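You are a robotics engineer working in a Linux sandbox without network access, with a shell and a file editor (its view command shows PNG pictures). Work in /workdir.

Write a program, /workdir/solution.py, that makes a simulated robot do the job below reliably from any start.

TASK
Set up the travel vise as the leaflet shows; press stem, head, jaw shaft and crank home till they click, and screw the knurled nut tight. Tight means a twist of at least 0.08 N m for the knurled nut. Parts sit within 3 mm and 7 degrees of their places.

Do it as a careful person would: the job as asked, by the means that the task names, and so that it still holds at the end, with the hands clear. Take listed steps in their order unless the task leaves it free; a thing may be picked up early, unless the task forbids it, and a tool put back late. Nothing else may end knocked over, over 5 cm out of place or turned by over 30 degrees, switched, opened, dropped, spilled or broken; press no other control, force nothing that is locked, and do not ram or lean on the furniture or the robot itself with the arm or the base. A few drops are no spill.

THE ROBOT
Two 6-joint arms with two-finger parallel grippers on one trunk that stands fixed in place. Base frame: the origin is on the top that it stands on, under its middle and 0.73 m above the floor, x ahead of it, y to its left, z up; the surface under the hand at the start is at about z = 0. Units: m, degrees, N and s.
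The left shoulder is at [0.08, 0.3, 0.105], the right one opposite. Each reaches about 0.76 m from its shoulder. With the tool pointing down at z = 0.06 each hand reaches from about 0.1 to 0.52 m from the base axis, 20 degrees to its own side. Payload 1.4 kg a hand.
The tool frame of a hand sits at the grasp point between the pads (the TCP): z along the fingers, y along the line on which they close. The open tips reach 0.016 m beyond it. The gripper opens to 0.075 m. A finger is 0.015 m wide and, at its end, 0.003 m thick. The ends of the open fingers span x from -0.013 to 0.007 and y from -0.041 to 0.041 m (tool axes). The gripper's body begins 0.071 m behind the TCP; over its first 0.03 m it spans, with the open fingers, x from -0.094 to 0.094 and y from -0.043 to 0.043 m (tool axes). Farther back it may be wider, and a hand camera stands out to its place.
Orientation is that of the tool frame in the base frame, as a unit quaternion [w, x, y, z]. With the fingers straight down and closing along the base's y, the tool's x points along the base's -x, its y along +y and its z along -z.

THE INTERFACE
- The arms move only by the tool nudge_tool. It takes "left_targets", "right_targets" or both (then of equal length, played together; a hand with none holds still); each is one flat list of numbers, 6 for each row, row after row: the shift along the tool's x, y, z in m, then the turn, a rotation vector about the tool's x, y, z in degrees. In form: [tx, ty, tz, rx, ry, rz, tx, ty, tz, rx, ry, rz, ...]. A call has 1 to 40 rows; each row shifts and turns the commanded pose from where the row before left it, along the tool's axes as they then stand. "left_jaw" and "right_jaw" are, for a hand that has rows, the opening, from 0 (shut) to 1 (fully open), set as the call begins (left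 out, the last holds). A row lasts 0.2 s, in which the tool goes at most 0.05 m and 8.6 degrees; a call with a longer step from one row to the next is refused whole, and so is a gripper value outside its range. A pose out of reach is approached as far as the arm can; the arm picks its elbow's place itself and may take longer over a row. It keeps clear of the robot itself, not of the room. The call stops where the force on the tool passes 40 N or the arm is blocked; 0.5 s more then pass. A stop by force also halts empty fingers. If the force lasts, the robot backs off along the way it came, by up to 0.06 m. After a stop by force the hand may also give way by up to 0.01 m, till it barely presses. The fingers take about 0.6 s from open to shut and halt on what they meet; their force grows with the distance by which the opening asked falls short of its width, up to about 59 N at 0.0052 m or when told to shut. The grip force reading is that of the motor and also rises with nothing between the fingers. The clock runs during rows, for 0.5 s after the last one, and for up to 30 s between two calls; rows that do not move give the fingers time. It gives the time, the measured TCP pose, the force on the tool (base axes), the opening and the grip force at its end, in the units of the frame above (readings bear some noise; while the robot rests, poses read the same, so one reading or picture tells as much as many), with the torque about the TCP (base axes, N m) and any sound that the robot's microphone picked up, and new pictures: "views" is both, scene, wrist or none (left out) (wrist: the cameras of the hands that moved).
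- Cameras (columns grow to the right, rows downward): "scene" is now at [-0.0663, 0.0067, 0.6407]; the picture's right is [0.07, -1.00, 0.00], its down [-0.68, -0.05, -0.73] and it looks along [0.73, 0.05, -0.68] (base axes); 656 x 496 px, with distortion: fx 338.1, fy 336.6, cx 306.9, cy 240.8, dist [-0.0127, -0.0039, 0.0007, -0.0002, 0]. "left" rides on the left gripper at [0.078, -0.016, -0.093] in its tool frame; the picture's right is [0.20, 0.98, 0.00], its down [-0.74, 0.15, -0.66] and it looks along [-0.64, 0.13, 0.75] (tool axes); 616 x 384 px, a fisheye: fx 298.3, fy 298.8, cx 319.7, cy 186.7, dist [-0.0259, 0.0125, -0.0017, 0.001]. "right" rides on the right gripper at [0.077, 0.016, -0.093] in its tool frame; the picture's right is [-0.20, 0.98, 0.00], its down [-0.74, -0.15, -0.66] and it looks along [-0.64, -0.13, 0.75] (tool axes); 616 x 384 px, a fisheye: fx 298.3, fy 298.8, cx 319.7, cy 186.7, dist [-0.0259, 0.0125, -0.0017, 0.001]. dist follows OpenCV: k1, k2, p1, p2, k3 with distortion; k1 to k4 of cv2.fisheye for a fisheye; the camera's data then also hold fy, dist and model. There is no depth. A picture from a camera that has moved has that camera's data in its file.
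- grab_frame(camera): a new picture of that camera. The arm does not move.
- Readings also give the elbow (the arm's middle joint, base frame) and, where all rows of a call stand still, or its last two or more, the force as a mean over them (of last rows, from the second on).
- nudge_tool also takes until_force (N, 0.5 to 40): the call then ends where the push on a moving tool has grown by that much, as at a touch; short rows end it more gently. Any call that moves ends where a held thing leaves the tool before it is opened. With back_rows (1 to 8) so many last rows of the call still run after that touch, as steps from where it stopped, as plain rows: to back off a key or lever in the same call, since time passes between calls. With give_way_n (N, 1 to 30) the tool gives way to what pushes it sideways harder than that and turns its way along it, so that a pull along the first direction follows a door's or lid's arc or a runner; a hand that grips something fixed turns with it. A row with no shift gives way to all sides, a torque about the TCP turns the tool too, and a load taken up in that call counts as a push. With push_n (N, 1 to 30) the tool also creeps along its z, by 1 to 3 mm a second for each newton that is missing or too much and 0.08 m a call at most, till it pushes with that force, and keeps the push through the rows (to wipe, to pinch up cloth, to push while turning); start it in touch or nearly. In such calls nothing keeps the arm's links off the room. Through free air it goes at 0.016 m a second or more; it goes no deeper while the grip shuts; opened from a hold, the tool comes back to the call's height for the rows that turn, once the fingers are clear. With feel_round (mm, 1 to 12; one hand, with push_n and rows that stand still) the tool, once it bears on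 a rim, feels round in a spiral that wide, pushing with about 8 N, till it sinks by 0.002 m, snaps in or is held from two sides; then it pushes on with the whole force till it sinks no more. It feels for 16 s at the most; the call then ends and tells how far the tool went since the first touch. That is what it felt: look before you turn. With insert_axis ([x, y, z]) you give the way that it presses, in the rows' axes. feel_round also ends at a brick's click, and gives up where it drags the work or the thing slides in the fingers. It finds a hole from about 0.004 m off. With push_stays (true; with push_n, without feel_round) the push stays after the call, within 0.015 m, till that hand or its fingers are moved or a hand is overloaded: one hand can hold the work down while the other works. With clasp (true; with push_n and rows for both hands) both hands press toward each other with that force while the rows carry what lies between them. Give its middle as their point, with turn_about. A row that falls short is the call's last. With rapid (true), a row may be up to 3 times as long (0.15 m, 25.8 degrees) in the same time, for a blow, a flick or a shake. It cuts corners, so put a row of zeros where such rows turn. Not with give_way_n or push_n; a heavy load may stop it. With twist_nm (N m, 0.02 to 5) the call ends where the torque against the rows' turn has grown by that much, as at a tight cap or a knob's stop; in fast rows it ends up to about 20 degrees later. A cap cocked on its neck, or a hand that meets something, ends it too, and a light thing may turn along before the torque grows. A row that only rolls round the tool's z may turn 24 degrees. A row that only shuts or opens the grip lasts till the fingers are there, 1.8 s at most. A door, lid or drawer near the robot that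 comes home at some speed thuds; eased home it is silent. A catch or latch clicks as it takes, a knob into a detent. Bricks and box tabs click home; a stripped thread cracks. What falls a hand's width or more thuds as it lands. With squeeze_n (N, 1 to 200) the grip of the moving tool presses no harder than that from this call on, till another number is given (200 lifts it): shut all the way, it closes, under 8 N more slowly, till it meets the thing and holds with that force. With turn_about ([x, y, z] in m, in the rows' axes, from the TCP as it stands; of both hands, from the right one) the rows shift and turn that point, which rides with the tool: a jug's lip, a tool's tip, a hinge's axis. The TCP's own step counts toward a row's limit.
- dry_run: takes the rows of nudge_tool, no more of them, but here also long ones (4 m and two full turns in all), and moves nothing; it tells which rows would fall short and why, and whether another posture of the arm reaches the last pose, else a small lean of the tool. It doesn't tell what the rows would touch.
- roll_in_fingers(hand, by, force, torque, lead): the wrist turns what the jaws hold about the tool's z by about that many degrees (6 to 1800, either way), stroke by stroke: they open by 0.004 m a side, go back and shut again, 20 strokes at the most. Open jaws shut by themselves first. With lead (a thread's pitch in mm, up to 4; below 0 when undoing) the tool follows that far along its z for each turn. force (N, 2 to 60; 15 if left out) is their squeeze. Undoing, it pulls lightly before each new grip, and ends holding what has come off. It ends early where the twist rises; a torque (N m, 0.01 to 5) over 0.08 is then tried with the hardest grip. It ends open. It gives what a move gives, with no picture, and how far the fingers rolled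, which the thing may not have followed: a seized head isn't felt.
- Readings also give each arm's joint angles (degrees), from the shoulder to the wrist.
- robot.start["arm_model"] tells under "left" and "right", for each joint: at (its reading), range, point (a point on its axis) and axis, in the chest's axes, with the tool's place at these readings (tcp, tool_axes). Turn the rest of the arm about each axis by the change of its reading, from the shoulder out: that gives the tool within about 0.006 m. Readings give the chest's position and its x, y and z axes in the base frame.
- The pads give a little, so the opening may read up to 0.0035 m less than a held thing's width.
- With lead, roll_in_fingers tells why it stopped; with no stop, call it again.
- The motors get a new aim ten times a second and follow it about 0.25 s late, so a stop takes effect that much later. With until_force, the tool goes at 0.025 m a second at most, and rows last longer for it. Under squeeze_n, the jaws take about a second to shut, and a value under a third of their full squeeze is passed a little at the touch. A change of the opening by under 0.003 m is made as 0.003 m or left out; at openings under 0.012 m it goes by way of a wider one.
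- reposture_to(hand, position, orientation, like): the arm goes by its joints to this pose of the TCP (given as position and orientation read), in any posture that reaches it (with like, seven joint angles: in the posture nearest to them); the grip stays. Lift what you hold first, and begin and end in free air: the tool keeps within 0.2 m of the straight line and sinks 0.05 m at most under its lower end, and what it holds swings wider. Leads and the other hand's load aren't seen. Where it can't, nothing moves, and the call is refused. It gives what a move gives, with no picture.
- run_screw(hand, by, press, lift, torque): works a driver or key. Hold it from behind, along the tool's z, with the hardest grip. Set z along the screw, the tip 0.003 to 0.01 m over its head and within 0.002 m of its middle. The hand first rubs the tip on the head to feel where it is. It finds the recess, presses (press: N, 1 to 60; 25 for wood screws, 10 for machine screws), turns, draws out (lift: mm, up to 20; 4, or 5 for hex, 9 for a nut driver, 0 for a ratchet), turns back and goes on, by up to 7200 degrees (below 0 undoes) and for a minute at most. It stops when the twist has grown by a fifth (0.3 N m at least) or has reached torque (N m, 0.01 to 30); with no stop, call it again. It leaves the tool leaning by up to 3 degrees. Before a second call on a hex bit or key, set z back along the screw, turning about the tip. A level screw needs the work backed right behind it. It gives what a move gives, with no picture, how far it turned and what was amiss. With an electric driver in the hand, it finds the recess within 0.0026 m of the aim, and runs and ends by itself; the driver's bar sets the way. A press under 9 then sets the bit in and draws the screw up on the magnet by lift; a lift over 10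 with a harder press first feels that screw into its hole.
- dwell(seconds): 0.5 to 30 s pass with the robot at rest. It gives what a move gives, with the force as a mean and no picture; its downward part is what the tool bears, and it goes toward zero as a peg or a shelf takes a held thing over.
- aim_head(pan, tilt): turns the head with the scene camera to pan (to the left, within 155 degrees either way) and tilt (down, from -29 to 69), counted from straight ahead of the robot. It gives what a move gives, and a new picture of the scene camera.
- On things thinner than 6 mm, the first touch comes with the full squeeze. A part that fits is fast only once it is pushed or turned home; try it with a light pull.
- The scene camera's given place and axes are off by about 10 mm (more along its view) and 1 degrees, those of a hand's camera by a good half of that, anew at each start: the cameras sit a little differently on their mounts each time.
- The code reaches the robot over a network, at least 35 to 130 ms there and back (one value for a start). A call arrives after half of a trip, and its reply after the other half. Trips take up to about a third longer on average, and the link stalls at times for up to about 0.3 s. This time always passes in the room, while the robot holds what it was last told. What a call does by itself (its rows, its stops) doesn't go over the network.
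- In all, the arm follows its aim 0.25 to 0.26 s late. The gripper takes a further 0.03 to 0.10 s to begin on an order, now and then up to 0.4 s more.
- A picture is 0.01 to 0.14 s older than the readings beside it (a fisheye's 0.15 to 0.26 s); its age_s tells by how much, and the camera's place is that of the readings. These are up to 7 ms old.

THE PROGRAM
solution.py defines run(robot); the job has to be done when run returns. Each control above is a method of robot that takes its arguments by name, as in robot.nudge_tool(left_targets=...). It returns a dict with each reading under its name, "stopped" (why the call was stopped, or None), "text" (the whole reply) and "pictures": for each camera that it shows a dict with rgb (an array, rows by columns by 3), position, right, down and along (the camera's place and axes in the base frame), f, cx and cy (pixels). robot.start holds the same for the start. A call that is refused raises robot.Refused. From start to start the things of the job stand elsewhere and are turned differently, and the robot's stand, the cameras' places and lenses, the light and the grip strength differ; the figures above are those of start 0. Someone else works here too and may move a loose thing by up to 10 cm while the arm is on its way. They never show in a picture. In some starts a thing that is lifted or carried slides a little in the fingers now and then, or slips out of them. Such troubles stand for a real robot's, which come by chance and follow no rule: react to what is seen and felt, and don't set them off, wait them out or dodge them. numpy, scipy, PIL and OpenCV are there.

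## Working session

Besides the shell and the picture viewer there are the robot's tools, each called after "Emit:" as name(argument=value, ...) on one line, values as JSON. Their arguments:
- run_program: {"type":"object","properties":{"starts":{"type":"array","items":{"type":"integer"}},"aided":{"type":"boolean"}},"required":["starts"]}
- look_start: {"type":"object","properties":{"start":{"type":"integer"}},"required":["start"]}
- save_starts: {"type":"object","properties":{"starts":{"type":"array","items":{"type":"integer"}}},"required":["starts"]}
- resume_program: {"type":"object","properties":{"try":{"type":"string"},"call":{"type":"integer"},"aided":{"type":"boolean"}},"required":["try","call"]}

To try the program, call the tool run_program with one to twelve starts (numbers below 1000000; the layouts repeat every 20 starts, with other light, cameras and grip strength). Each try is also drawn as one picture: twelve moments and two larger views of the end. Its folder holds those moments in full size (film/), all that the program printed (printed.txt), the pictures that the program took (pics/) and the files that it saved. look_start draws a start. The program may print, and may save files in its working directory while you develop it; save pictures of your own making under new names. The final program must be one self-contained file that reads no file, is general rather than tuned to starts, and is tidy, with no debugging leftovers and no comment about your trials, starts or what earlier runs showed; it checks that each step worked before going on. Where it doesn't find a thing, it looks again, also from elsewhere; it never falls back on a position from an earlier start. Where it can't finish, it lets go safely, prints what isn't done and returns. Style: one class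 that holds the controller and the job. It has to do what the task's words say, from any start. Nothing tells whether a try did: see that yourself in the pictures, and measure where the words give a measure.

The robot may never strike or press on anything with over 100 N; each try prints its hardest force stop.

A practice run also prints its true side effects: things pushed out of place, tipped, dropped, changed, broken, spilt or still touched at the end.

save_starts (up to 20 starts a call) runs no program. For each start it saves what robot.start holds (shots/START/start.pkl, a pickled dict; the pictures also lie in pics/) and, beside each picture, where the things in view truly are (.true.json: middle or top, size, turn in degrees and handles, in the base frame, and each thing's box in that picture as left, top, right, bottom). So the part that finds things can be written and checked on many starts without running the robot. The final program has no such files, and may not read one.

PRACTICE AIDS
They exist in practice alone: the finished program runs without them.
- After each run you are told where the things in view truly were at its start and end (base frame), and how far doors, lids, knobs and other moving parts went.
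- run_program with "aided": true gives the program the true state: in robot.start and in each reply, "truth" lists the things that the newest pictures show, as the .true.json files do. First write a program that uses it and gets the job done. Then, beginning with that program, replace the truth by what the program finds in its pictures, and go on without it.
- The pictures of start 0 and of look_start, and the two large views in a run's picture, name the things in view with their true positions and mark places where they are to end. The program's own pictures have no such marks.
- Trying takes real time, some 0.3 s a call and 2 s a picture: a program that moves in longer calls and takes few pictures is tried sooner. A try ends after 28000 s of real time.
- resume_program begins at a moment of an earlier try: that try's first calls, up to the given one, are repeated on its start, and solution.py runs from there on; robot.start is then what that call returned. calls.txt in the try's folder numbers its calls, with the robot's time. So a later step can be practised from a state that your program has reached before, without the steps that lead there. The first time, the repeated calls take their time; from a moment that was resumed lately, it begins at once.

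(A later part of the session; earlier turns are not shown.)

```bash
cd /workdir; cat src/a_geom.py src/d_arm.py src/f_grips.py
```

```text
"""Sets up the travel vise as its leaflet shows.

Every part has a model of convex solids. The models are fitted to the edges and colours of the pictures, and
one Kalman filter holds the parts' poses together with the errors of the joints and of the cameras' mounts.
Grips and paths are planned against the same models. Lengths are in metres; the models are given in mm.
"""
import itertools
import re
from types import SimpleNamespace as Record

import cv2
import numpy as np
from scipy.spatial import ConvexHull, KDTree
from scipy.spatial.distance import cdist
from scipy.spatial.transform import Rotation

MM = 0.001
DEG = np.pi / 180
X, Y, Z = np.eye(3)


# ---------------------------------------------------------------- poses

def unit(v):
    return v / (np.linalg.norm(v, axis=-1, keepdims=True) + 1e-12)


def pose(rotation=np.eye(3), position=(0, 0, 0)):
    m = np.eye(4)
    m[:3, :3], m[:3, 3] = rotation, position
    return m


def shift(vector):
    return pose(position=vector)


def turn(axis, degrees):
    return pose(cv2.Rodrigues(np.asarray(axis, float) * degrees * DEG)[0])


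def inverse(m):
    return pose(m[:3, :3].T, -m[:3, :3].T @ m[:3, 3])


def carry(m, points):
    return points @ m[:3, :3].T + m[:3, 3]


def from_twist(twist):
    """The pose of a twist: a rotation vector, then a shift."""
    return pose(cv2.Rodrigues(np.array(twist[:3], float))[0], twist[3:])


def to_twist(m):
    return np.r_[Rotation.from_matrix(m[:3, :3]).as_rotvec(), m[:3, 3]]


def skew(v):
    return np.array([[0, -v[2], v[1]], [v[2], 0, -v[0]], [-v[1], v[0], 0.0]])


def adjoint(m):
    """Takes a small twist from the frame m into the frame in which m is given."""
    a = np.zeros((6, 6))
    a[:3, :3] = a[3:, 3:] = m[:3, :3]
    a[3:, :3] = skew(m[:3, 3]) @ m[:3, :3]
    return a


def spread(degrees, millimetres):
    """The covariance of a twist."""
    return np.diag(np.r_[np.ones(3) * degrees * DEG, np.ones(3) * millimetres * MM] ** 2)


def gap(a, b):
    """How far two poses are apart, in metres and degrees."""
    twist = to_twist(inverse(a) @ b)
    return np.linalg.norm(twist[3:]), np.linalg.norm(twist[:3]) / DEG


def heading(m):
    return np.arctan2(m[1, 0], m[0, 0]) / DEG


# ---------------------------------------------------------------- models

COLOURS = DARK, BRASS, RED, BLUE, STEEL, WHITE, BROWN = range(7)


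def solid(points, colour):
    """The convex hull of points (mm), with its faces and edges."""
    points = np.asarray(points, float) * MM
    hull = ConvexHull(points)
    normals = hull.equations[:, :3]
    edges = []
    for i, corners in enumerate(hull.simplices):
        for k, j in enumerate(hull.neighbors[i]):
            if j > i and normals[i] @ normals[j] < 0.9995:
                edges.append((*points[np.delete(corners, k)], normals[i], normals[j]))
    _, first = np.unique(np.round(hull.equations, 5) + 0.0, axis=0, return_index=True)
    corners = points[hull.vertices]
    middle = (corners.min(0) + corners.max(0)) / 2
    return Record(planes=hull.equations[first], corners=corners, edges=edges, colour=colour, middle=middle,
                  radius=np.linalg.norm(corners - middle, axis=1).max(),
                  triangles=points[hull.simplices], normals=normals)


def box(xs, ys, zs, colour):
    return solid(list(itertools.product(xs, ys, zs)), colour)


def ring(axis, at, radius, centre=(0, 0, 0), sides=28):
    """The corners (mm) of a circle about a coordinate axis; of a square, if it has four sides."""
    angles = (np.arange(sides) + 0.5) * 2 * np.pi / sides
    radius = radius * (np.sqrt(2) if sides == 4 else 1.003)
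    flat = np.c_[np.full(sides, at), radius * np.cos(angles), radius * np.sin(angles)]
    return np.roll(flat, int(np.argmax(axis)), axis=1) + centre


def turned(axis, profile, colour, centre=(0, 0, 0), sides=28):
    """A solid of revolution from (place along the axis, radius) pairs."""
    return solid(np.vstack([ring(axis, at, radius, centre, sides) for at, radius in profile]), colour)


def model(solids, holes=()):
    """Points along the edges and on the faces of a thing. A hole is its rim, its outward normal and its colour."""
    rows = []

    def add_edge(a, b, left, right, colour, kind):
        length = np.linalg.norm(b - a)
        count = int(np.ceil(length / np.clip(length / 14, 1.3 * MM, 6 * MM)))
        for t in (np.arange(count) + 0.5) / count:
            rows.append(np.r_[a + t * (b - a), (b - a) / length, left, right, length / count, colour, kind])

    for s in solids:
        for a, b, left, right in s.edges:
            add_edge(a, b, left, right, s.colour, left @ right < 0.8)
    for rim, normal, colour in holes:
        for a, b in zip(rim * MM, np.roll(rim, 1, axis=0) * MM):
            add_edge(a, b, normal, normal, colour, 2)
    edges = np.array(rows)
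    edges = edges[depth_in(solids, edges[:, :3]) < 0.1 * MM]
    triangles = np.vstack([s.triangles for s in solids])
    area = np.linalg.norm(np.cross(triangles[:, 1] - triangles[:, 0], triangles[:, 2] - triangles[:, 0]), axis=1)
    random = np.random.default_rng(0)
    chosen = np.searchsorted(np.cumsum(area), (np.arange(500) + 0.5) / 500 * area.sum())
    spots = np.einsum('nk,nkd->nd', random.dirichlet([1.5] * 3, len(chosen)), triangles[chosen])
    normals = np.vstack([s.normals for s in solids])[chosen]
    colours = np.concatenate([np.full(len(s.triangles), s.colour) for s in solids])[chosen]
    bare = depth_in(solids, spots + 0.3 * MM * normals) < 0
    for rim, normal, _ in holes:
        bare &= np.linalg.norm(spots - rim.mean(0) * MM, axis=1) > np.linalg.norm(rim[0] - rim.mean(0)) * MM
    corners = np.vstack([s.corners for s in solids])
    middle = (corners.min(0) + corners.max(0)) / 2
    return Record(solids=solids, points=edges[:, :3], tangents=edges[:, 3:6], left=edges[:, 6:9],
                  right=edges[:, 9:12], lengths=edges[:, 12], colours=edges[:, 13].astype(int),
                  kinds=edges[:, 14].astype(int), spots=spots[bare], spot_normals=normals[bare],
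                  spot_colours=colours[bare], corners=corners, middle=middle,
                  radius=np.linalg.norm(corners - middle, axis=1).max())


def depth_in(solids, points):
    """How deep points lie in the solids; negative outside."""
    return np.max([-(points @ s.planes[:, :3].T + s.planes[:, 3]).max(-1) for s in solids], axis=0)


def blocked(solids, eye, points, grow=-0.15 * MM):
    """Which of the lines from the eye to the points pass through a solid."""
    hit = np.zeros(len(points), bool)
    rays = points - eye
    lengths = np.linalg.norm(rays, axis=1)
    for s in solids:
        along = np.clip(rays @ (s.middle - eye) / lengths ** 2, 0, 1)
        near = np.nonzero(~hit & (np.linalg.norm(eye + along[:, None] * rays - s.middle, axis=1)
                                  < s.radius + abs(grow)))[0]
        if len(near):
            rate = rays[near] @ s.planes[:, :3].T + 1e-12
            t = (grow - s.planes[:, :3] @ eye - s.planes[:, 3]) / rate
            enter, leave = np.where(rate < 0, t, 0).max(1), np.where(rate > 0, t, 1).min(1)
            hit[near] = np.maximum(enter, 0) < np.minimum(leave, 1)
    return hit


# ---------------------------------------------------------------- arms

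HANDS = ('left', 'right')
JOINTS = [0, 1, 3, 4, 5, 6]
SHOULDER, UPPER_ARM, FOREARM, WRIST = np.array([(20, 0, 105.1), (0, 0, 264), (-60, 0, 245), (0, 0, 73.9)]) * MM
TIP = np.array([44.1, 0, 166.4]) * MM
STIFFNESS = np.array([80, 80, 80, 10, 10, 10.0])


def rotations(axis, angles):
    k = skew(axis)
    angles = np.asarray(angles)[..., None, None]
    return np.eye(3) + np.sin(angles) * k + (1 - np.cos(angles)) * (k @ k)


def chain(base, q):
    """The frames of the six joints and of the tool. The angles may be stacked."""
    frames = np.zeros(q.shape[:-1] + (7, 4, 4))
    rotation, position = np.eye(3), base
    links = zip((0 * X, SHOULDER, UPPER_ARM, FOREARM, WRIST, 0 * X), (Z, Y, Y, Y, X, Z))
    for i, (link, axis) in enumerate(links):
        position = position + rotation @ link
        rotation = rotation @ rotations(axis, q[..., i] - (i == 4) * np.pi / 2)
        frames[..., i, :3, :3], frames[..., i, :3, 3] = rotation, position
    frames[..., 6, :3, :3], frames[..., 6, :3, 3] = rotation, position + rotation @ TIP
    frames[..., 3, 3] = 1
    return frames


def tool_at(base, q):
    return chain(base, q)[..., 6, :, :]


def angles_for(base, tool):
    """The joint angles that bring the tool to a pose; the elbow is straight where that is too far away."""
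    wrist = tool[..., :3, 3] - tool[..., :3, :3] @ TIP - base
    swing = np.arctan2(wrist[..., 1], wrist[..., 0])
    r = rotations(Z, -swing) @ tool[..., :3, :3]
    pitch = np.arctan2(r[..., 0, 2], r[..., 2, 2]) % (2 * np.pi)
    out = np.hypot(wrist[..., 0], wrist[..., 1]) - SHOULDER[0] - WRIST[2] * np.sin(pitch)
    up = wrist[..., 2] - SHOULDER[2] - WRIST[2] * np.cos(pitch)
    a, b = UPPER_ARM[2], np.linalg.norm(FOREARM)
    bend = np.arccos(np.clip((out ** 2 + up ** 2 - a * a - b * b) / (2 * a * b), -1, 1))
    shoulder = np.arctan2(out, up) - np.arctan2(b * np.sin(bend), a + b * np.cos(bend))
    elbow = bend - np.arctan2(FOREARM[0], FOREARM[2])
    return np.stack([swing, shoulder, elbow, pitch - shoulder - elbow, np.arccos(np.clip(r[..., 1, 2], -1, 1)),
                     np.arctan2(r[..., 1, 0], r[..., 1, 1])], -1)


def jacobian(base, q):
    """The twist of the tool in the base frame for each joint."""
    frames = chain(base, q)[:6]
    axes = np.array([frame[:3, :3] @ axis for frame, axis in zip(frames, (Z, Y, Y, Y, X, Z))])
    return np.c_[axes, np.cross(frames[:, :3, 3], axes)].T


def other_hand(hand):
    return HANDS[hand == 'left']


# ---------------------------------------------------------------- grips and fits

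PAD = np.array([0, 0, 9]) * MM
WIDEST = 0.075
LEANS = {'crank': 40, 'nut': 30, 'rest': 20, 'screen': 20, 'sleeve': 20, 'head': 10}
STEEPEST = {'sleeve': 48, 'nut': 23}
HANDLES = {'pedestal': 0.02 * Z, 'rest': 0.007 * Z, 'screen': 0.007 * Z, 'shaft': 0.017 * X}
WEIGHTS = {'pedestal': 7.5, 'stem': 0.8, 'sleeve': 0.8, 'shaft': 0.8}


def balls(solids, slacks):
    """Balls (centre, radius) that cover the solids and stand out from each by its slack (mm) at most."""
    found = []
    for s, slack in zip(solids, np.broadcast_to(slacks, len(solids)) * MM):
        low, high = s.corners.min(0), s.corners.max(0)
        step = max(slack, (np.prod(high - low) / 2500) ** (1 / 3))
        grid = np.array(list(itertools.product(*(np.linspace(a, b, int((b - a) / step) + 3) for a, b in zip(low, high)))))
        points = np.vstack([grid[depth_in([s], grid) > -1e-6], s.corners])
        radii = depth_in([s], points) + slack
        covers = cdist(points, points) <= radii[:, None]
        bare = np.ones(len(points), bool)
        while bare.any():
            best = np.argmax(covers[:, bare].sum(1))
            found.append(np.r_[points[best], radii[best]])
            bare &= ~covers[best]
    return np.array(found)


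FINGER_BALLS = balls(FINGERS[1], [2, 5, 8])
LINK_BALLS = {hand: {k: balls(solids, 9 if k == 6 else 16) for k, solids in LINKS[hand].items()} for hand in LINKS}
HULLS = {name: MODELS[name].corners[ConvexHull(MODELS[name].corners).vertices] for name in LOOKS}
LOAD_BALLS = {name: balls(MODELS[name].solids, 7 if name == 'pedestal' else 3) for name in LOOKS}


def hand_balls(hand, opening):
    finger_balls = FINGER_BALLS + [0, opening / 2, 0, 0]
    return np.vstack([LINK_BALLS[hand][6], finger_balls, finger_balls * [1, -1, 1, 1]])


def distance_to(solids, place, spheres, reach=0.06):
    """The least distance between solids and each of a stack of sets of balls, up to a reach."""
    centres, radii = carry(inverse(place), spheres[..., :3]), spheres[..., 3]
    least = np.full(radii.shape, reach)
    for s in solids:
        outside = np.maximum(s.corners.min(0) - centres, centres - s.corners.max(0))
        near = outside.max(-1) < radii + reach
        apart = np.maximum(np.linalg.norm(np.maximum(outside[near], 0), axis=1) - 1e-9, -depth_in([s], centres[near]))
        least[near] = np.minimum(least[near], apart - radii[near])
    return least.min(-1)


def grips(name, *pinches):
    """The tool's poses in a part's frame for pinches: a point, the directions across, the width, a cost, and how far
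    the pads stay short of the point (all in mm)."""
    found = []
    face = np.array([(x, 0, z) for z in np.arange(-10, 16.5, 2) for x in np.linspace(7, max(0.88 * z - 18.4, -28), 9)])
    face[:, 0] = np.minimum(face[:, 0], 7) * MM
    face[:, 2] *= MM
    for point, directions, width, cost, shallow in pinches:
        for across, sign, angle in itertools.product(directions, (1, -1), range(0, 360, 10)):
            start = Rotation.align_vectors([sign * across, Z if abs(across[2]) < 0.9 else X], [Y, Z], [1e3, 1])[0]
            tool = pose(start.as_matrix(), np.array(point) * MM) @ turn(Y, angle) @ shift(-PAD - shallow * MM * Z)
            pads = carry(tool, np.vstack([face + k * Y * width * MM / 2 for k in (1, -1)]))
            found.append((tool, width * MM, cost, depth_in(MODELS[name].solids, pads).max() < 0.6 * MM))
    poses, widths, costs, fitting = map(np.array, zip(*found))
    return Record(poses=poses[fitting], widths=widths[fitting], costs=costs[fitting])


def loose_grips(name, world):
    """Pinches from all sides on a part as it lies. They need not fit its faces, and one finger may come to it first."""
    shape, found = MODELS[name], []
    point = carry(world, HANDLES.get(name, shape.middle))
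    for yaw, lean, tilt in itertools.product(range(0, 360, 15), range(110, 251, 10), (0, -12, 12)):
        tool = shift(point) @ turn(Z, yaw) @ turn(Y, lean) @ turn(X, tilt) @ shift(-PAD)
        points = carry(inverse(tool) @ world, shape.points)
        across = points[(np.abs(points[:, 0] + 0.01) < 0.022) & (points[:, 2] < 0.02), 1]
        for aside in (0, -0.01, 0.01) if len(across) else ():
            width, grip = np.ptp(across) + 2 * abs(aside), tool @ shift(((across.min() + across.max()) / 2 + aside) * Y)
            tips = np.array(list(itertools.product((-0.004, 0.007), (-width / 2 - 0.008, width / 2 + 0.008), [0.016])))
            grip[2, 3] += max(3 * MM - carry(grip, tips)[:, 2].min(), 0)
            if width < WIDEST - 0.012 and carry(grip, tips)[:, 2].reshape(2, 2).min(0).max() < 1.6 * point[2]:
                found.append((inverse(world) @ grip, width, abs(tilt) / 8 + width / 0.02))
    poses, widths, costs = map(np.array, zip(*found or [(np.eye(4), 0, np.inf)]))
    return Record(poses=poses, widths=widths, costs=costs)


def around(axis, first, angles):
    return [turn(axis, angle)[:3, :3] @ first for angle in angles]


LEVEL = around(Z, X, range(0, 180, 15))
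GRIPS = {
    'pedestal': grips('pedestal', ((0, 0, 19), (X,), 30, 0, 0), ((0, 0, 19), around(Z, X, (-10, 10)), 30, 0.5, 0)),
    'stem': grips('stem', ((0, 0, 68), (X, Y), 10, 0, 0), ((0, 0, 98), (X, Y), 10, 0.5, 0),
                  *(((k, 0, z), (Y,), 10, 1.5, 0) for k in (5, 6.5) for z in (68, 98))),
    'sleeve': grips('sleeve', ((0, 0, 22), LEVEL, 22, 0, 0), ((2, 0, 22), (Y,), 22, 1, 0)),
    'rest': grips('rest', ((0, 0, 10.5), (Y,), 22, 0, 0), ((0, 0, 14), (X,), 22, 2, 0)),
    'screen': grips('screen', ((0, 0, 10.5), (Y,), 22, 0, 0), ((0, 0, 14), (X,), 22, 2, 0),
                    ((85, 46.3, 52), (Y,), 3.6, 2, 0)),
    'head': grips('head', ((0, 0, -1), (Y,), 22, 0, 1.5), ((1.5, 0, 0), (X,), 41, 0.5, 1.5)),
    'shaft': grips('shaft', *(((17, 0, 0) + 3.5 * up, (np.cross(up, X),), 14, 0, 0)
                              for up in around(X, Z, range(-30, 31, 15))), ((34.6, 0, 0), (Y,), 18, 0.5, 0)),
    'crank': grips('crank', ((-8, 0, 0), (Y,), 20, 0, 2.5), ((-6.9, 0, 0), (X,), 13.8, 1, 2.5),
                   *(((-6.5, 1.3 * k, -13.9), (unit(Z - 0.125 * k * Y),), 47.8, 1, 2.5) for k in (1, -1))),
    'nut': grips('nut', ((0, 0, 11), LEVEL, 18, 0, 0), ((3, 0, 7), (Y,), 18, 2, 0), ((0, 0, 1.5), (Y,), 18, 2, 0),
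                 ((0, 0, 12.5), (Y,), 18, 2, 0)),
}


def fit_on(parent, seat, way, travel, mouth, clicks=False, turns=1):
    """Where (mm) a part sits on another, the way and the travel by which it gets there, the point of it that meets
    the other first, whether it clicks, and in how many turns about its way it may sit."""
    return Record(parent=parent, seats=[shift(np.array(seat) * MM) @ turn(way, k * 360 / turns) for k in range(turns)],
                  way=way, travel=travel * MM, mouth=np.array(mouth) * MM, clicks=clicks)


FITS = {
    'stem': fit_on('pedestal', (0, 0, 10), -Z, 22, (0, 0, 0), True, 4),
    'sleeve': fit_on('pedestal', (0, 0, 32), -Z, 90, (0, 0, 0), False, 4),
    'rest': fit_on('pedestal', (0, 0, 68.5), -Z, 53.5, (0, 0, 0)),
    'screen': fit_on('pedestal', (0, 0, 82), -Z, 40, (0, 0, 0)),
    'head': fit_on('pedestal', (0, 0, 134), -Z, 15.8, (0, 0, -27.8), True),
    'shaft': fit_on('head', (22, 0, 0), -X, 51.3, (-51.3, 0, 0), True, 24),
    'crank': fit_on('head', (-21, 0, 0), X, 8.3, (0, 0, 0), True),
    'nut': fit_on('head', (0, 0, 10.3), -Z, 7.9, (0, 0, 0), False, 12),
}
BRACING = {'shaft': Record(hand='left', part='head', width=22, lean=15),
           'crank': Record(hand='right', part='shaft', width=18, lean=55)}
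STROKE, TIGHT = 140, 0.08
```

```bash
cd /workdir; cat src/g_class.py
```

```text
# ---------------------------------------------------------------- the robot and the job

EYES = {'left': 'left eye', 'right': 'right eye', 'scene': 'scene eye'}
PLAY = np.radians([0.06, 0.1, 0.1, 0.15, 0.15, 0.15])
PARKED = {'left': np.radians([25, -25, 95, 75, 90, 0]), 'right': np.radians([-25, -25, 95, 75, 90, 0])}
SITE = shift([0.185, -0.06, 0]) @ turn(Z, -76)
WORK_ROOM = [box((-135, 190), (-60, 60), (0, 100), DARK)]
HOVER, LIFT, HOME, PLATE, REGRIP = 0.04, 0.03, 0.005, 0.0085, 3.0
STANDS = ('holder', 'cradle')
FLEX, STRONGEST, SURE = 0.25 * MM, 32, 0.56


class ViseBuilder:
    """Keeps a filtered picture of the arms and the parts, plans and drives the arms, and does the job.
    A step that fails raises RuntimeError."""

    def __init__(self, robot):
        self.robot, self.now = robot, robot.start
        self.things, self.arms, self.slots = {}, {}, {}
        self.covariance = np.zeros((0, 0))
        self.random = np.random.default_rng(0)
        self.clutter, self.misleading, self.done, self.fumbled = [], [], [], set()
        self.site, self.helper, self.steady_aim, self.move, self.clicked = SITE, None, None, None, set()
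        self.penalties = {name: np.zeros((len(HANDS), len(grips.poses))) for name, grips in GRIPS.items()}
        for hand in HANDS:
            data = robot.start['arm_model'][hand]
            base = (np.array(robot.start['chest position']) + data['point'][0]) * [1, 1, 0]
            q = angles_for(base, self.tool_reading(hand))
            lens = view_of(robot.start['pictures'][hand])
            self.arms[hand] = Record(base=base, limits=np.radians(data['range'])[JOINTS].T, q=q, aim=q, trim=np.zeros(6),
                                     offset=np.zeros(6), play=np.zeros(6), opening=WIDEST, burden=0, lens=lens,
                                     trail=[])
            self.reset((hand, 'offset'), np.diag(np.radians([0.5, 0.6, 0.7, 2.2, 2.2, 2.2]) ** 2))
            self.reset((hand, 'play'), np.diag(PLAY ** 2))
            mount = inverse(self.tool_reading(hand)) @ lens.read
            self.attach(EYES[hand], hand, mount, spread(0.35, [3.5, 3.5, 7]))

    # ------------------------------------------------------------ what is known

    def tool_reading(self, hand):
        rotation = Rotation.from_quat(np.roll(self.now[hand + '_orientation'], -1)).as_matrix()
        return pose(rotation, self.now[hand + '_position'])

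    def reset(self, key, covariance):
        """Gives six states of the filter a new covariance, tied to no others."""
        if key not in self.slots:
            self.slots[key] = slice(len(self.covariance), len(self.covariance) + 6)
            self.covariance = np.pad(self.covariance, (0, 6))
        slot = self.slots[key]
        self.covariance[slot], self.covariance[:, slot] = 0, 0
        self.covariance[slot, slot] = covariance

    def attach(self, name, parent, local, covariance):
        self.things[name] = Record(parent=parent, local=local, rough=False)
        self.reset(name, covariance)

    def angles(self, hand):
        arm = self.arms[hand]
        return arm.q + arm.offset + arm.play

    def world(self, name):
        if name is None:
            return np.eye(4)
        if name in HANDS:
            return tool_at(self.arms[name].base, self.angles(name))
        return self.world(self.things[name].parent) @ self.things[name].local

    def sensitivity(self, name):
        """How the filter's states move a thing, as a twist in the base frame."""
        if name in self.things:
            rows = self.sensitivity(self.things[name].parent)
            rows[:, self.slots[name]] = adjoint(self.world(name))
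            return rows
        rows = np.zeros((6, len(self.covariance)))
        if name in HANDS:
            for kind in ('offset', 'play'):
                rows[:, self.slots[name, kind]] = jacobian(self.arms[name].base, self.angles(name))
        return rows

    def relative(self, name, frame):
        """How the filter's states move a thing against a frame, as a twist in its own."""
        return adjoint(inverse(self.world(name))) @ (self.sensitivity(name) - self.sensitivity(frame))

    def doubt(self, name, frame):
        rows = self.relative(name, frame)
        return rows @ self.covariance @ rows.T

    def update(self, rows, information, pull):
        """The filter's step for a measurement in information form."""
        cross = self.covariance @ rows.T
        gain = cross @ np.linalg.inv(np.eye(6) + information @ rows @ cross)
        change = gain @ pull
        self.covariance -= gain @ information @ cross.T
        self.covariance = (self.covariance + self.covariance.T) / 2
        for key, thing in self.things.items():
            thing.local = thing.local @ from_twist(change[self.slots[key]])
        for hand, arm in self.arms.items():
            arm.offset = arm.offset + change[self.slots[hand, 'offset']]
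            arm.play = arm.play + change[self.slots[hand, 'play']]

    def absorb(self, name, eye, fit):
        """Takes a fit into the filter, trusting it no further than the models are exact."""
        twist = to_twist(inverse(self.world(name)) @ self.world(eye) @ fit.place)
        middle = np.average(fit.seen.points, axis=0, weights=fit.seen.weights)
        toward = inverse(fit.place)[:3, 3] - middle
        distance, size = np.linalg.norm(toward), np.linalg.norm(fit.seen.points - middle, axis=1).mean()
        floor = spread(0.1 + 0.4 * MM * distance / size / DEG / 0.1, 0.8 * distance)
        floor[3:, 3:] += np.outer(toward, toward) * (0.002 + 0.15 * MM / size) ** 2
        floor = adjoint(shift(middle)) @ floor @ adjoint(shift(middle)).T
        soften = np.linalg.inv(np.eye(6) + fit.information @ floor)
        self.update(self.relative(name, eye), soften @ fit.information, soften @ (fit.information @ twist + fit.pull))

    def lay(self, name, world, degrees, millimetres):
        """Notes that a part rests on the table, in the stance that is nearest to a pose."""
        look = LOOKS[name]
        stance = max(look.stances + look.knocked, key=lambda stance: stance.pose[2, :3] @ world[2, :3])
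        level = turn(Z, heading(world @ inverse(stance.pose))) @ stance.pose
        level[:2, 3] += (carry(world, look.anchor) - carry(level, look.anchor))[:2]
        level[2, 3] += self.ground(carry(level, MODELS[name].middle)[None, :2])[0] if name in self.fumbled else 0
        lean = 0.2 if abs(stance.pose[2, 2]) > 0.99 or name == 'head' else 1.5
        covariance = table_spread(level, look.anchor, degrees, millimetres, lean)
        if stance.stand and stance.stand not in self.things:
            self.attach(stance.stand, None, level, covariance)
            self.attach(name, stance.stand, np.eye(4), spread(0.4, 0.5))
        else:
            self.attach(name, None, level, covariance)

    def ground(self, points):
        """The height on which a fallen part rests at each of these places: the table's, or the pedestal's."""
        if 'pedestal' not in self.done or 'pedestal' not in self.things:
            return np.zeros(len(points))
        own = carry(inverse(self.world('pedestal')), np.c_[points, np.full(len(points), PLATE / 2)])
        return PLATE * (depth_in(MODELS['pedestal'].solids, own) > 0)

    def forget(self, name):
        """Drops what is known of a part, and of the stand that it is in."""
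        parent = self.things.pop(name).parent
        if parent in STANDS:
            del self.things[parent]

    def loosen(self, name, covariance):
        self.covariance[self.slots[name], self.slots[name]] += covariance

    def held(self, hand):
        return next((name for name in LOOKS if name in self.things and self.things[name].parent == hand), None)

    def rough(self, name):
        """Whether a thing, or what stands in it, has been seen only from afar."""
        return any(thing.rough for key, thing in self.things.items() if name in (key, thing.parent))

    def bodies(self):
        return [name for name in self.things if name not in EYES.values() and self.located(name)]

    def located(self, name):
        return name in (None, *HANDS) or name in self.things and self.located(self.things[name].parent)

    def shape(self, name):
        return MODELS[name.split()[0]]

    def arm_solids(self, hand):
        frames = chain(self.arms[hand].base, self.angles(hand))
        return [(solids, frames[k]) for k, solids in LINKS[hand].items()] + [
            (FINGERS[side], frames[6] @ shift(side * Y * self.arms[hand].opening / 2)) for side in (1, -1)]

    # ------------------------------------------------------------ seeing

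    def picture(self, camera):
        return view_of(self.robot.grab_frame(camera=camera)['pictures'][camera])

    def screens(self, camera, target=None, eye=None):
        """All that may hide a thing from a camera."""
        back = inverse(self.world(EYES[camera]) if eye is None else eye)
        found = [screen_of(MAST, back, 5 * MM)] if camera == 'scene' else []
        for hand in HANDS:
            solids = self.arm_solids(hand)
            if hand == camera:
                own = inverse(self.things[EYES[hand]].local) @ inverse(self.world(hand))
                found += [screen_of(s[:1] if s is LINKS[hand][6] else s, own @ at, 0.7 * MM) for s, at in solids[-3:]]
            else:
                found += [screen_of(s, back @ at, (6 if camera == 'scene' else 2) * MM) for s, at in solids]
        return found + [screen_of(self.shape(name).solids, back @ self.world(name),
                                  3 * MM if camera == 'scene' and target not in self.things else -0.3 * MM)
                        for name in self.bodies() if name != target
                        and not (name in STANDS and target in self.things and self.things[target].rough)]

    def track(self, view, camera, name):
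        """Fits a known thing. True if it is there, False if it should show and doesn't, None if it is out of sight."""
        eye, shape, others = EYES[camera], self.shape(name), self.screens(camera, name)
        prior = inverse(self.world(eye)) @ self.world(name)
        seen = outline(view, shape, prior, others)
        if seen.weights.sum() < 50 or seen.share < 0.2:
            return None
        parent, extra = self.things[name].parent, np.zeros((6, 6))
        covariance = self.doubt(name, eye) + spread(0.3, 0.4)
        fit = match(view, shape, prior, covariance, others)
        if quality(fit) < 0.78 and name in LOOKS and parent in (None, *HANDS):
            pads = adjoint(inverse(self.things[name].local) @ shift(PAD))
            loose = (pads @ spread([6, 8, 4], [4, 1, 4]) @ pads.T if parent else
                     table_spread(self.world(name), LOOKS[name].anchor, 8, 6, 0.2))
            moved = match(view, shape, prior, covariance + loose, others)
            if quality(moved) > max(quality(fit) + 0.06, SURE + 0.04):
                fit, extra = moved, loose
        if quality(fit) < SURE:
            return False if seen.share > 0.5 else None
        self.loosen(name, extra)
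        self.absorb(name, eye, fit)
        return True

    def look(self, camera, *first, view=None):
        """Takes a picture and fits all that is known and near. Gives the picture, with what was seen in it."""
        view = view or self.picture(camera)
        eye = self.world(EYES[camera])[:3, 3]
        near = [name for name in self.bodies() if name in LOOKS and not self.rough(name)
                and (camera == 'scene' or np.linalg.norm(self.world(name)[:3, 3] - eye) < 0.3)]
        near.sort(key=lambda name: -self.shape(name).radius)
        view.seen = {name: self.track(view, camera, name) for name in dict.fromkeys([*first, *near])}
        return view

    def calibrate(self, hand):
        """Finds how the hand's camera sits from how it sees the open fingers."""
        view, eye = self.arms[hand].lens, EYES[hand]
        shape, prior = open_fingers(self.now[hand + '_gripper_width']), inverse(self.things[eye].local)
        fit = match(view, shape, prior, self.doubt(hand, eye), particles=2500)
        if quality(fit) > SURE:
            self.absorb(hand, eye, fit)

    def spot(self, view, camera, name, around=None, reach=1.0, knocked=False):
        """Looks for a part all over a picture, or around a place, and notes where it is."""
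        def wanted(points):
            chosen = in_region(points) if around is None else np.linalg.norm(points - around[:2], axis=1) < reach
            chosen &= (self.ground(points) == height) | (not knocked)
            for place in [place for wrong, place in self.misleading if wrong == name]:
                chosen &= np.linalg.norm(points - place[:2], axis=1) > 0.025
            return chosen
        look, eye, known = LOOKS[name], EYES[camera], self.things.get(name)
        stances = [stance for stance in look.stances if stance.stand not in self.things or known and known.parent]
        fits = []
        for height in (0, PLATE)[:1 + knocked]:
            fits += detect(view, shift(-height * Z) @ self.world(eye), look, stances + knocked * look.knocked,
                           self.screens(camera, name), wanted, 12 if knocked else 8)
        fit = max(fits, key=lambda fit: fit.worth, default=None)
        if not fit or fit.worth < (0.5 if camera == 'scene' else SURE):
            return False
        fit.world = self.world(eye) @ fit.place
        if not known or np.greater(gap(self.world(name), fit.world), (0.03, 12)).any():
            if known:
                self.forget(name)
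            self.lay(name, fit.world, 20, 30)
            spots = carry(fit.world, fit.stance.shape.spots) * [1, 1, 0] + 2 * MM * Z
            self.clutter = [item for item in self.clutter if (depth_in(item[0], spots) > 0).mean() < 0.15]
        self.absorb(name, eye, fit)
        self.things[name].rough = np.linalg.norm(fit.place[:3, 3]) > 0.27
        if self.things[name].rough:
            self.loosen(self.things[name].parent or name, table_spread(fit.world, look.anchor, 3, 2, 0.1))
        return True

    def overview(self):
        """Parks the arms and finds the leaflets and the parts from above."""
        for hand in HANDS:
            self.calibrate(hand)
        rise = {hand: [arm.q, arm.q + np.radians([0, -15, 0, 0, 0, 0]), PARKED[hand]] for hand, arm in self.arms.items()}
        self.drive({hand: self.rows_along(hand, path) for hand, path in rise.items()})
        view = view_of(self.robot.aim_head(pan=0, tilt=52)['pictures']['scene'])
        self.attach(EYES['scene'], None, view.read, spread(0.5, [5, 5, 10]))
        for k, fit in enumerate(find_leaflets(view, view.read, self.screens('scene'))):
            world = view.read @ fit.place
            level = shift(world[:3, 3] * [1, 1, 0]) @ turn(Z, heading(world))
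            self.attach(f'leaflet {k}', None, level, spread([0.2, 0.5, 3], [30, 30, 1]))
            self.absorb(f'leaflet {k}', EYES['scene'], fit)
        for name in LOOKS:
            self.spot(view, 'scene', name)
        self.clutter = find_clutter(view, self.world(EYES['scene']), self.screens('scene'))

    # ------------------------------------------------------------ driving

    def drive(self, paths, **options):
        """Sends the arms through commanded joint angles, one row for each, or more where a step is too long."""
        paths = {hand: self.spaced(hand, path) for hand, path in paths.items()}
        count = max(map(len, paths.values()))
        for first in range(0, count, 40):
            rows, parts = {}, {}
            for hand, path in paths.items():
                arm = self.arms[hand]
                parts[hand] = [arm.aim] + [path[min(k, len(path) - 1)] for k in range(first, min(first + 40, count))]
                tools = tool_at(arm.base, np.array(parts[hand]))
                twists = np.array([to_twist(inverse(a) @ b) for a, b in zip(tools, tools[1:])])
                rows[hand + '_targets'] = np.c_[twists[:, 3:], twists[:, :3] / DEG].ravel().tolist()
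            self.note(self.robot.nudge_tool(**rows, **options))
            for hand, part in parts.items():
                self.arms[hand].aim = part[-1]
            if self.now['stopped'] or 'out of reach' in self.now['text']:
                for hand in paths:
                    self.arms[hand].aim, self.arms[hand].trim = self.arms[hand].q, np.zeros(6)
                raise RuntimeError(self.now['stopped'] or 'a pose was out of reach')

    def spaced(self, hand, path):
        arm, rows = self.arms[hand], []
        for a, b in zip([arm.aim, *path], path):
            size = np.max(np.divide(gap(tool_at(arm.base, a), tool_at(arm.base, b)), (0.049, 8.5)))
            rows += list(np.linspace(a, b, 2 if size < 1 else int(2 * size) + 2)[1:])
        return rows

    def note(self, reply):
        """Takes in the readings. The joints' play is drawn anew as far as they have moved. Along its shaft, the vise
        goes with a hand that steadies it."""
        if self.steady_aim is not None:
            before, self.now = carry(self.tool_reading(self.helper), PAD), reply
            vise = self.things['pedestal']
            vise.local = vise.local @ shift(X * (vise.local[:3, 0] @ (carry(self.tool_reading(self.helper), PAD) - before)))
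        self.now = reply
        if re.search('heard:.*(snap|click)', reply['text']):
            self.clicked.update(filter(None, map(self.held, HANDS)))
        for hand, arm in self.arms.items():
            q, slot = angles_for(arm.base, self.tool_reading(hand)), self.slots[hand, 'play']
            kept = np.exp(-np.abs(q - arm.q).max() / (12 * DEG))
            self.covariance[slot] *= kept
            self.covariance[:, slot] *= kept
            self.covariance[slot, slot] += (1 - kept ** 2) * np.diag(PLAY ** 2)
            arm.q, arm.play, arm.opening = q, arm.play * kept, reply[hand + '_gripper_width']
        for name in self.bodies():
            self.loosen(name, spread(0.02, 0.02))

    def rows_along(self, hand, corners, pace=1.0):
        """Rows through corners in joint space, slow at the ends of each stretch."""
        rows = []
        for a, b in zip(corners, corners[1:]):
            tools = tool_at(self.arms[hand].base, np.linspace(a, b, 21))
            steps = np.array([gap(s, t) for s, t in zip(tools, tools[1:])]).max(0) * 20
            count = int(max(steps[0] / 0.045, steps[1] / 8, np.abs(b - a).max() / (10 * DEG)) / pace * 1.3) + 2
            t = np.arange(1, count + 1) / count
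            rows += list(a + np.outer(t - 0.28 * np.sin(2 * np.pi * t) / (2 * np.pi), b - a)) + [b]
        return rows

    def give(self, hand, q, force, point):
        """The angles by which the soft joints give under a force at a point of the tool."""
        base = self.arms[hand].base
        return jacobian(base, q).T @ np.r_[np.cross(carry(tool_at(base, q), point), force), force] / STIFFNESS

    def command(self, hand, q):
        """The command that brings the joints to these angles with the load that the hand bears."""
        arm, name = self.arms[hand], self.held(hand)
        sag = self.give(hand, q, -arm.burden * Z, carry(self.things[name].local, MODELS[name].middle)) if name else 0
        return q - arm.offset - arm.play + arm.trim - sag

    def command_for(self, hand, tool):
        return self.command(hand, angles_for(self.arms[hand].base, tool))

    def line(self, hand, tool, step=0.012):
        """Rows that take the tool straight to a pose."""
        arm = self.arms[hand]
        start, end = tool_at(arm.base, np.array([arm.aim, self.command_for(hand, tool)]))
        twist = to_twist(inverse(start) @ end)
        count = int(max(np.linalg.norm(twist[3:]) / step, np.linalg.norm(twist[:3]) / (5 * DEG))) + 1
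        return angles_for(arm.base, np.array([start @ from_twist(twist * (k + 1) / count) for k in range(count)]))

    def glide(self, hand, tool, step=0.012, gain=0.5):
        """Goes straight to a pose, and trims the next command by a share of the miss. Gives the miss, as a twist."""
        arm = self.arms[hand]
        self.drive({hand: self.line(hand, tool, step)})
        arm.trim = arm.trim + gain * (angles_for(arm.base, tool) - self.angles(hand))
        return to_twist(inverse(tool) @ self.world(hand))

    def settle(self, hand, tool, within=0.8 * MM, tries=6):
        for k in range(tries):
            miss = self.glide(hand, tool, gain=0.7 if k < 2 else 0.5)
            if np.linalg.norm(miss[3:]) < within and np.linalg.norm(miss[:3]) < 700 * within * DEG:
                return

    def set_jaw(self, hand, opening, **options):
        self.drive({hand: [self.arms[hand].aim]}, **{hand + '_jaw': min(opening / WIDEST, 1.0)}, **options)

    # ------------------------------------------------------------ planning

    def obstacles(self, hand, skip=()):
        """Solids that an arm has to keep clear of, each with its pose and an extra margin."""
        found = [(self.shape(name).solids, self.world(name), 6 * MM if self.rough(name) else 0)
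                 for name in self.bodies() if name not in skip and self.things[name].parent != hand]
        other = other_hand(hand)
        if other not in skip:
            found += [(solids, place, 15 * MM if self.steady_aim is None else 4 * MM) for solids, place in self.arm_solids(other)]
        return found + [(MAST, np.eye(4), 10 * MM)]

    def clearance(self, hand, q, opening, obstacles, load=None, floor=0):
        """How far an arm stays from the table, the obstacles and itself, for each of a stack of joint angles.
        A load is a part's name and its pose in the hand; the table counts as lower by the floor."""
        frames = chain(self.arms[hand].base, q)
        sets = {**LINK_BALLS[hand], 6: hand_balls(hand, opening)}
        if load:
            sets[6] = np.vstack([sets[6], np.c_[carry(load[1], LOAD_BALLS[load[0]][:, :3]), LOAD_BALLS[load[0]][:, 3]]])
        spheres = {k: np.concatenate([b[:, :3] @ frames[:, k, :3, :3].transpose(0, 2, 1) + frames[:, k, None, :3, 3],
                                      np.broadcast_to(b[:, 3:], (len(q), len(b), 1))], -1) for k, b in sets.items()}
        moving = np.concatenate([spheres[k] for k in (1, 2, 3, 6)], 1)
        least = (moving[..., 2] - moving[..., 3]).min(1) + floor
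        for solids, place, margin in obstacles:
            corners = carry(place, np.vstack([s.corners for s in solids]))
            reach = moving[..., 3:] + margin + 0.03
            near = ((moving[..., :3] > corners.min(0) - reach) & (moving[..., :3] < corners.max(0) + reach)).all(-1)
            if near.any():
                apart = distance_to(solids, place, moving[near][:, None], margin + 0.03) - margin
                np.minimum.at(least, np.nonzero(near)[0], apart)
        for k in (0, 1):
            own = (spheres[6][..., :3] - frames[:, k, None, :3, 3]) @ frames[:, k, :3, :3]
            apart = distance_to(LINKS[hand][k], np.eye(4), np.concatenate([own, spheres[6][..., 3:]], -1), 0.05)
            least = np.minimum(least, apart - 10 * MM)
        wrist = np.linalg.norm(frames[:, 5, :2, 3] - self.arms[hand].base[:2], axis=1)
        return np.minimum(np.minimum(least, wrist - 0.04), 0.03)

    def strain(self, hand, tools):
        """A cost for each of a stack of tool poses: it grows near the joints' ends and where the hand's body is low."""
        arm = self.arms[hand]
        q = angles_for(arm.base, tools) - arm.offset
        room = np.minimum(q - arm.limits[0], arm.limits[1] - q) / DEG
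        room[..., 2] = np.minimum(room[..., 2], q[..., 2] / DEG - 22)
        corners = np.vstack([s.corners for s in LINKS[hand][6]])
        lowest = (tools[..., 2, :3] @ corners.T).min(-1) + tools[..., 2, 3]
        wrist = np.linalg.norm(tools[..., :2, 3] - tools[..., :2, :3] @ TIP - arm.base[:2], axis=-1)
        cost = (ramp(room, 22, 0) ** 2).sum(-1) + 1.5 * ramp(lowest, 0.055, 0.01) + 2 * ramp(wrist, 0.14, 0.07)
        return np.where((room.min(-1) > 2.5) & (lowest > 0.012) & (wrist > 0.07), cost, np.inf)

    def load(self, hand):
        name = self.held(hand)
        return name and (name, self.things[name].local)

    def route(self, hand, goal, opening, margin=0.016):
        """Corners in joint space of a clear way to the goal: straight, by raised places, or found by random trees."""
        arm, obstacles, load = self.arms[hand], self.obstacles(hand) + self.clutter, self.load(hand)
        ends = np.array([self.angles(hand), goal])
        places, rooms = tool_at(arm.base, ends)[:, :3, 3], self.clearance(hand, ends, opening, obstacles, load)
        known, bounds = {}, arm.limits + np.radians([[4, 4, 25, 4, 12, 4], [-4, -4, -4, -4, -12, -4]])
        if rooms[1] < -3 * MM:
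            return None

        def clear(a, b):
            key = a.tobytes(), b.tobytes()
            if key not in known:
                q = np.linspace(a, b, int(np.abs(b - a).max() / (3 * DEG)) + 4)
                away = np.linalg.norm(tool_at(arm.base, q)[:, None, :3, 3] - places, axis=2)
                needed = np.minimum((rooms - 2 * MM + 0.15 * away).min(1), margin)
                known[key] = all((self.clearance(hand, q[k::3], opening, obstacles, load) >= needed[k::3]).all()
                                 for k in range(3))
            return known[key]

        def raised(q):
            tool = tool_at(arm.base, q)
            tools = np.array([shift(up * Z) @ tool @ shift(-back * Z)
                              for up, back in ((0.04, 0), (0, 0.05), (0.09, 0), (0, 0.11), (0.07, 0.06), (0.16, 0))])
            options = [*angles_for(arm.base, tools), *(q - np.radians([0, k, 0, 0, 0, 0]) for k in (15, 30))]
            return [[q]] + [[q, option] for option in np.clip(options, *bounds)]

        def length(path):
            return sum(np.abs((b - a) * [1, 1, 1, 0.6, 0.6, 0.4]).max() + 0.15 for a, b in zip(path, path[1:]))

        def passes(path):
            legs = list(zip(path, path[1:]))
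            return all(clear(a, b) for a, b in legs[:1] + legs[::-1])

        trees = [raised(q) for q in ends]
        trees[0] += [[ends[0], *arm.trail[:k + 1]] for k in range(len(arm.trail))]
        path = next(filter(passes, sorted((a + b[::-1] for a, b in itertools.product(*trees)), key=length)), None)
        trees = path or [list(filter(passes, tree)) for tree in trees]
        for k in range(0 if path else 600):
            middle = (ends[k % 2], ends.mean(0), PARKED[hand])[k % 3]
            target = np.clip(middle + self.random.normal(size=6) * 30 * DEG, *bounds)
            branch = min(trees[k % 2], key=lambda branch: np.linalg.norm(branch[-1] - target))
            q = branch[-1] + (target - branch[-1]) * min(self.random.uniform(0.1, 0.9) / np.linalg.norm(target - branch[-1]), 1)
            if clear(branch[-1], q):
                trees[k % 2].append(branch + [q])
                facing = min(trees[1 - k % 2], key=lambda branch: np.linalg.norm(branch[-1] - q))
                if clear(q, facing[-1]):
                    path = (branch + [q] + facing[::-1])[::1 - 2 * (k % 2)]
                    break
        corners = path and path[:1]
        while path and len(path) > 1:
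            path = path[next((k for k in range(len(path) - 1, 1, -1) if clear(path[0], path[k])), 1):]
            corners.append(path[0])
        return corners

    def way_to(self, hand, goal, opening):
        """A route, or None; the other arm is parked first if it is idle and in the way."""
        other, widest = other_hand(hand), max(self.arms[hand].opening, opening or 0)
        idle = goal is not PARKED[hand] and not self.held(other) and other != self.helper
        crowd = [(solids, place, 0.04) for solids, place in self.arm_solids(other)]
        path = None
        if not idle or self.clearance(hand, goal[None], widest, crowd, self.load(hand), floor=1) > 0.02:
            path = self.route(hand, goal, widest)
        if path is None and idle:
            self.park(other)
            path = self.route(hand, goal, widest)
        return path or self.route(hand, goal, widest, 0.005)

    def follow(self, hand, path, opening):
        arm = self.arms[hand]
        corners = [arm.aim] + [np.clip(self.command(hand, q), *(arm.limits + [[DEG], [-DEG]])) for q in path[1:]]
        arm.trail = path[-2::-1]
        jaw = {} if opening is None else {hand + '_jaw': min(opening / WIDEST, 1.0)}
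        self.drive({hand: self.rows_along(hand, corners, 0.6 if self.held(hand) else 0.9)}, **jaw)

    def travel(self, hand, goal, opening=None):
        """Takes an arm to joint angles, or its tool to a pose."""
        path = self.way_to(hand, angles_for(self.arms[hand].base, goal) if goal.ndim == 2 else goal, opening)
        if path is None:
            raise RuntimeError(f'the {hand} arm found no clear way')
        self.follow(hand, path, opening)

    def park(self, hand):
        if np.abs(self.angles(hand) - PARKED[hand]).max() > 8 * DEG:
            self.travel(hand, PARKED[hand])
```

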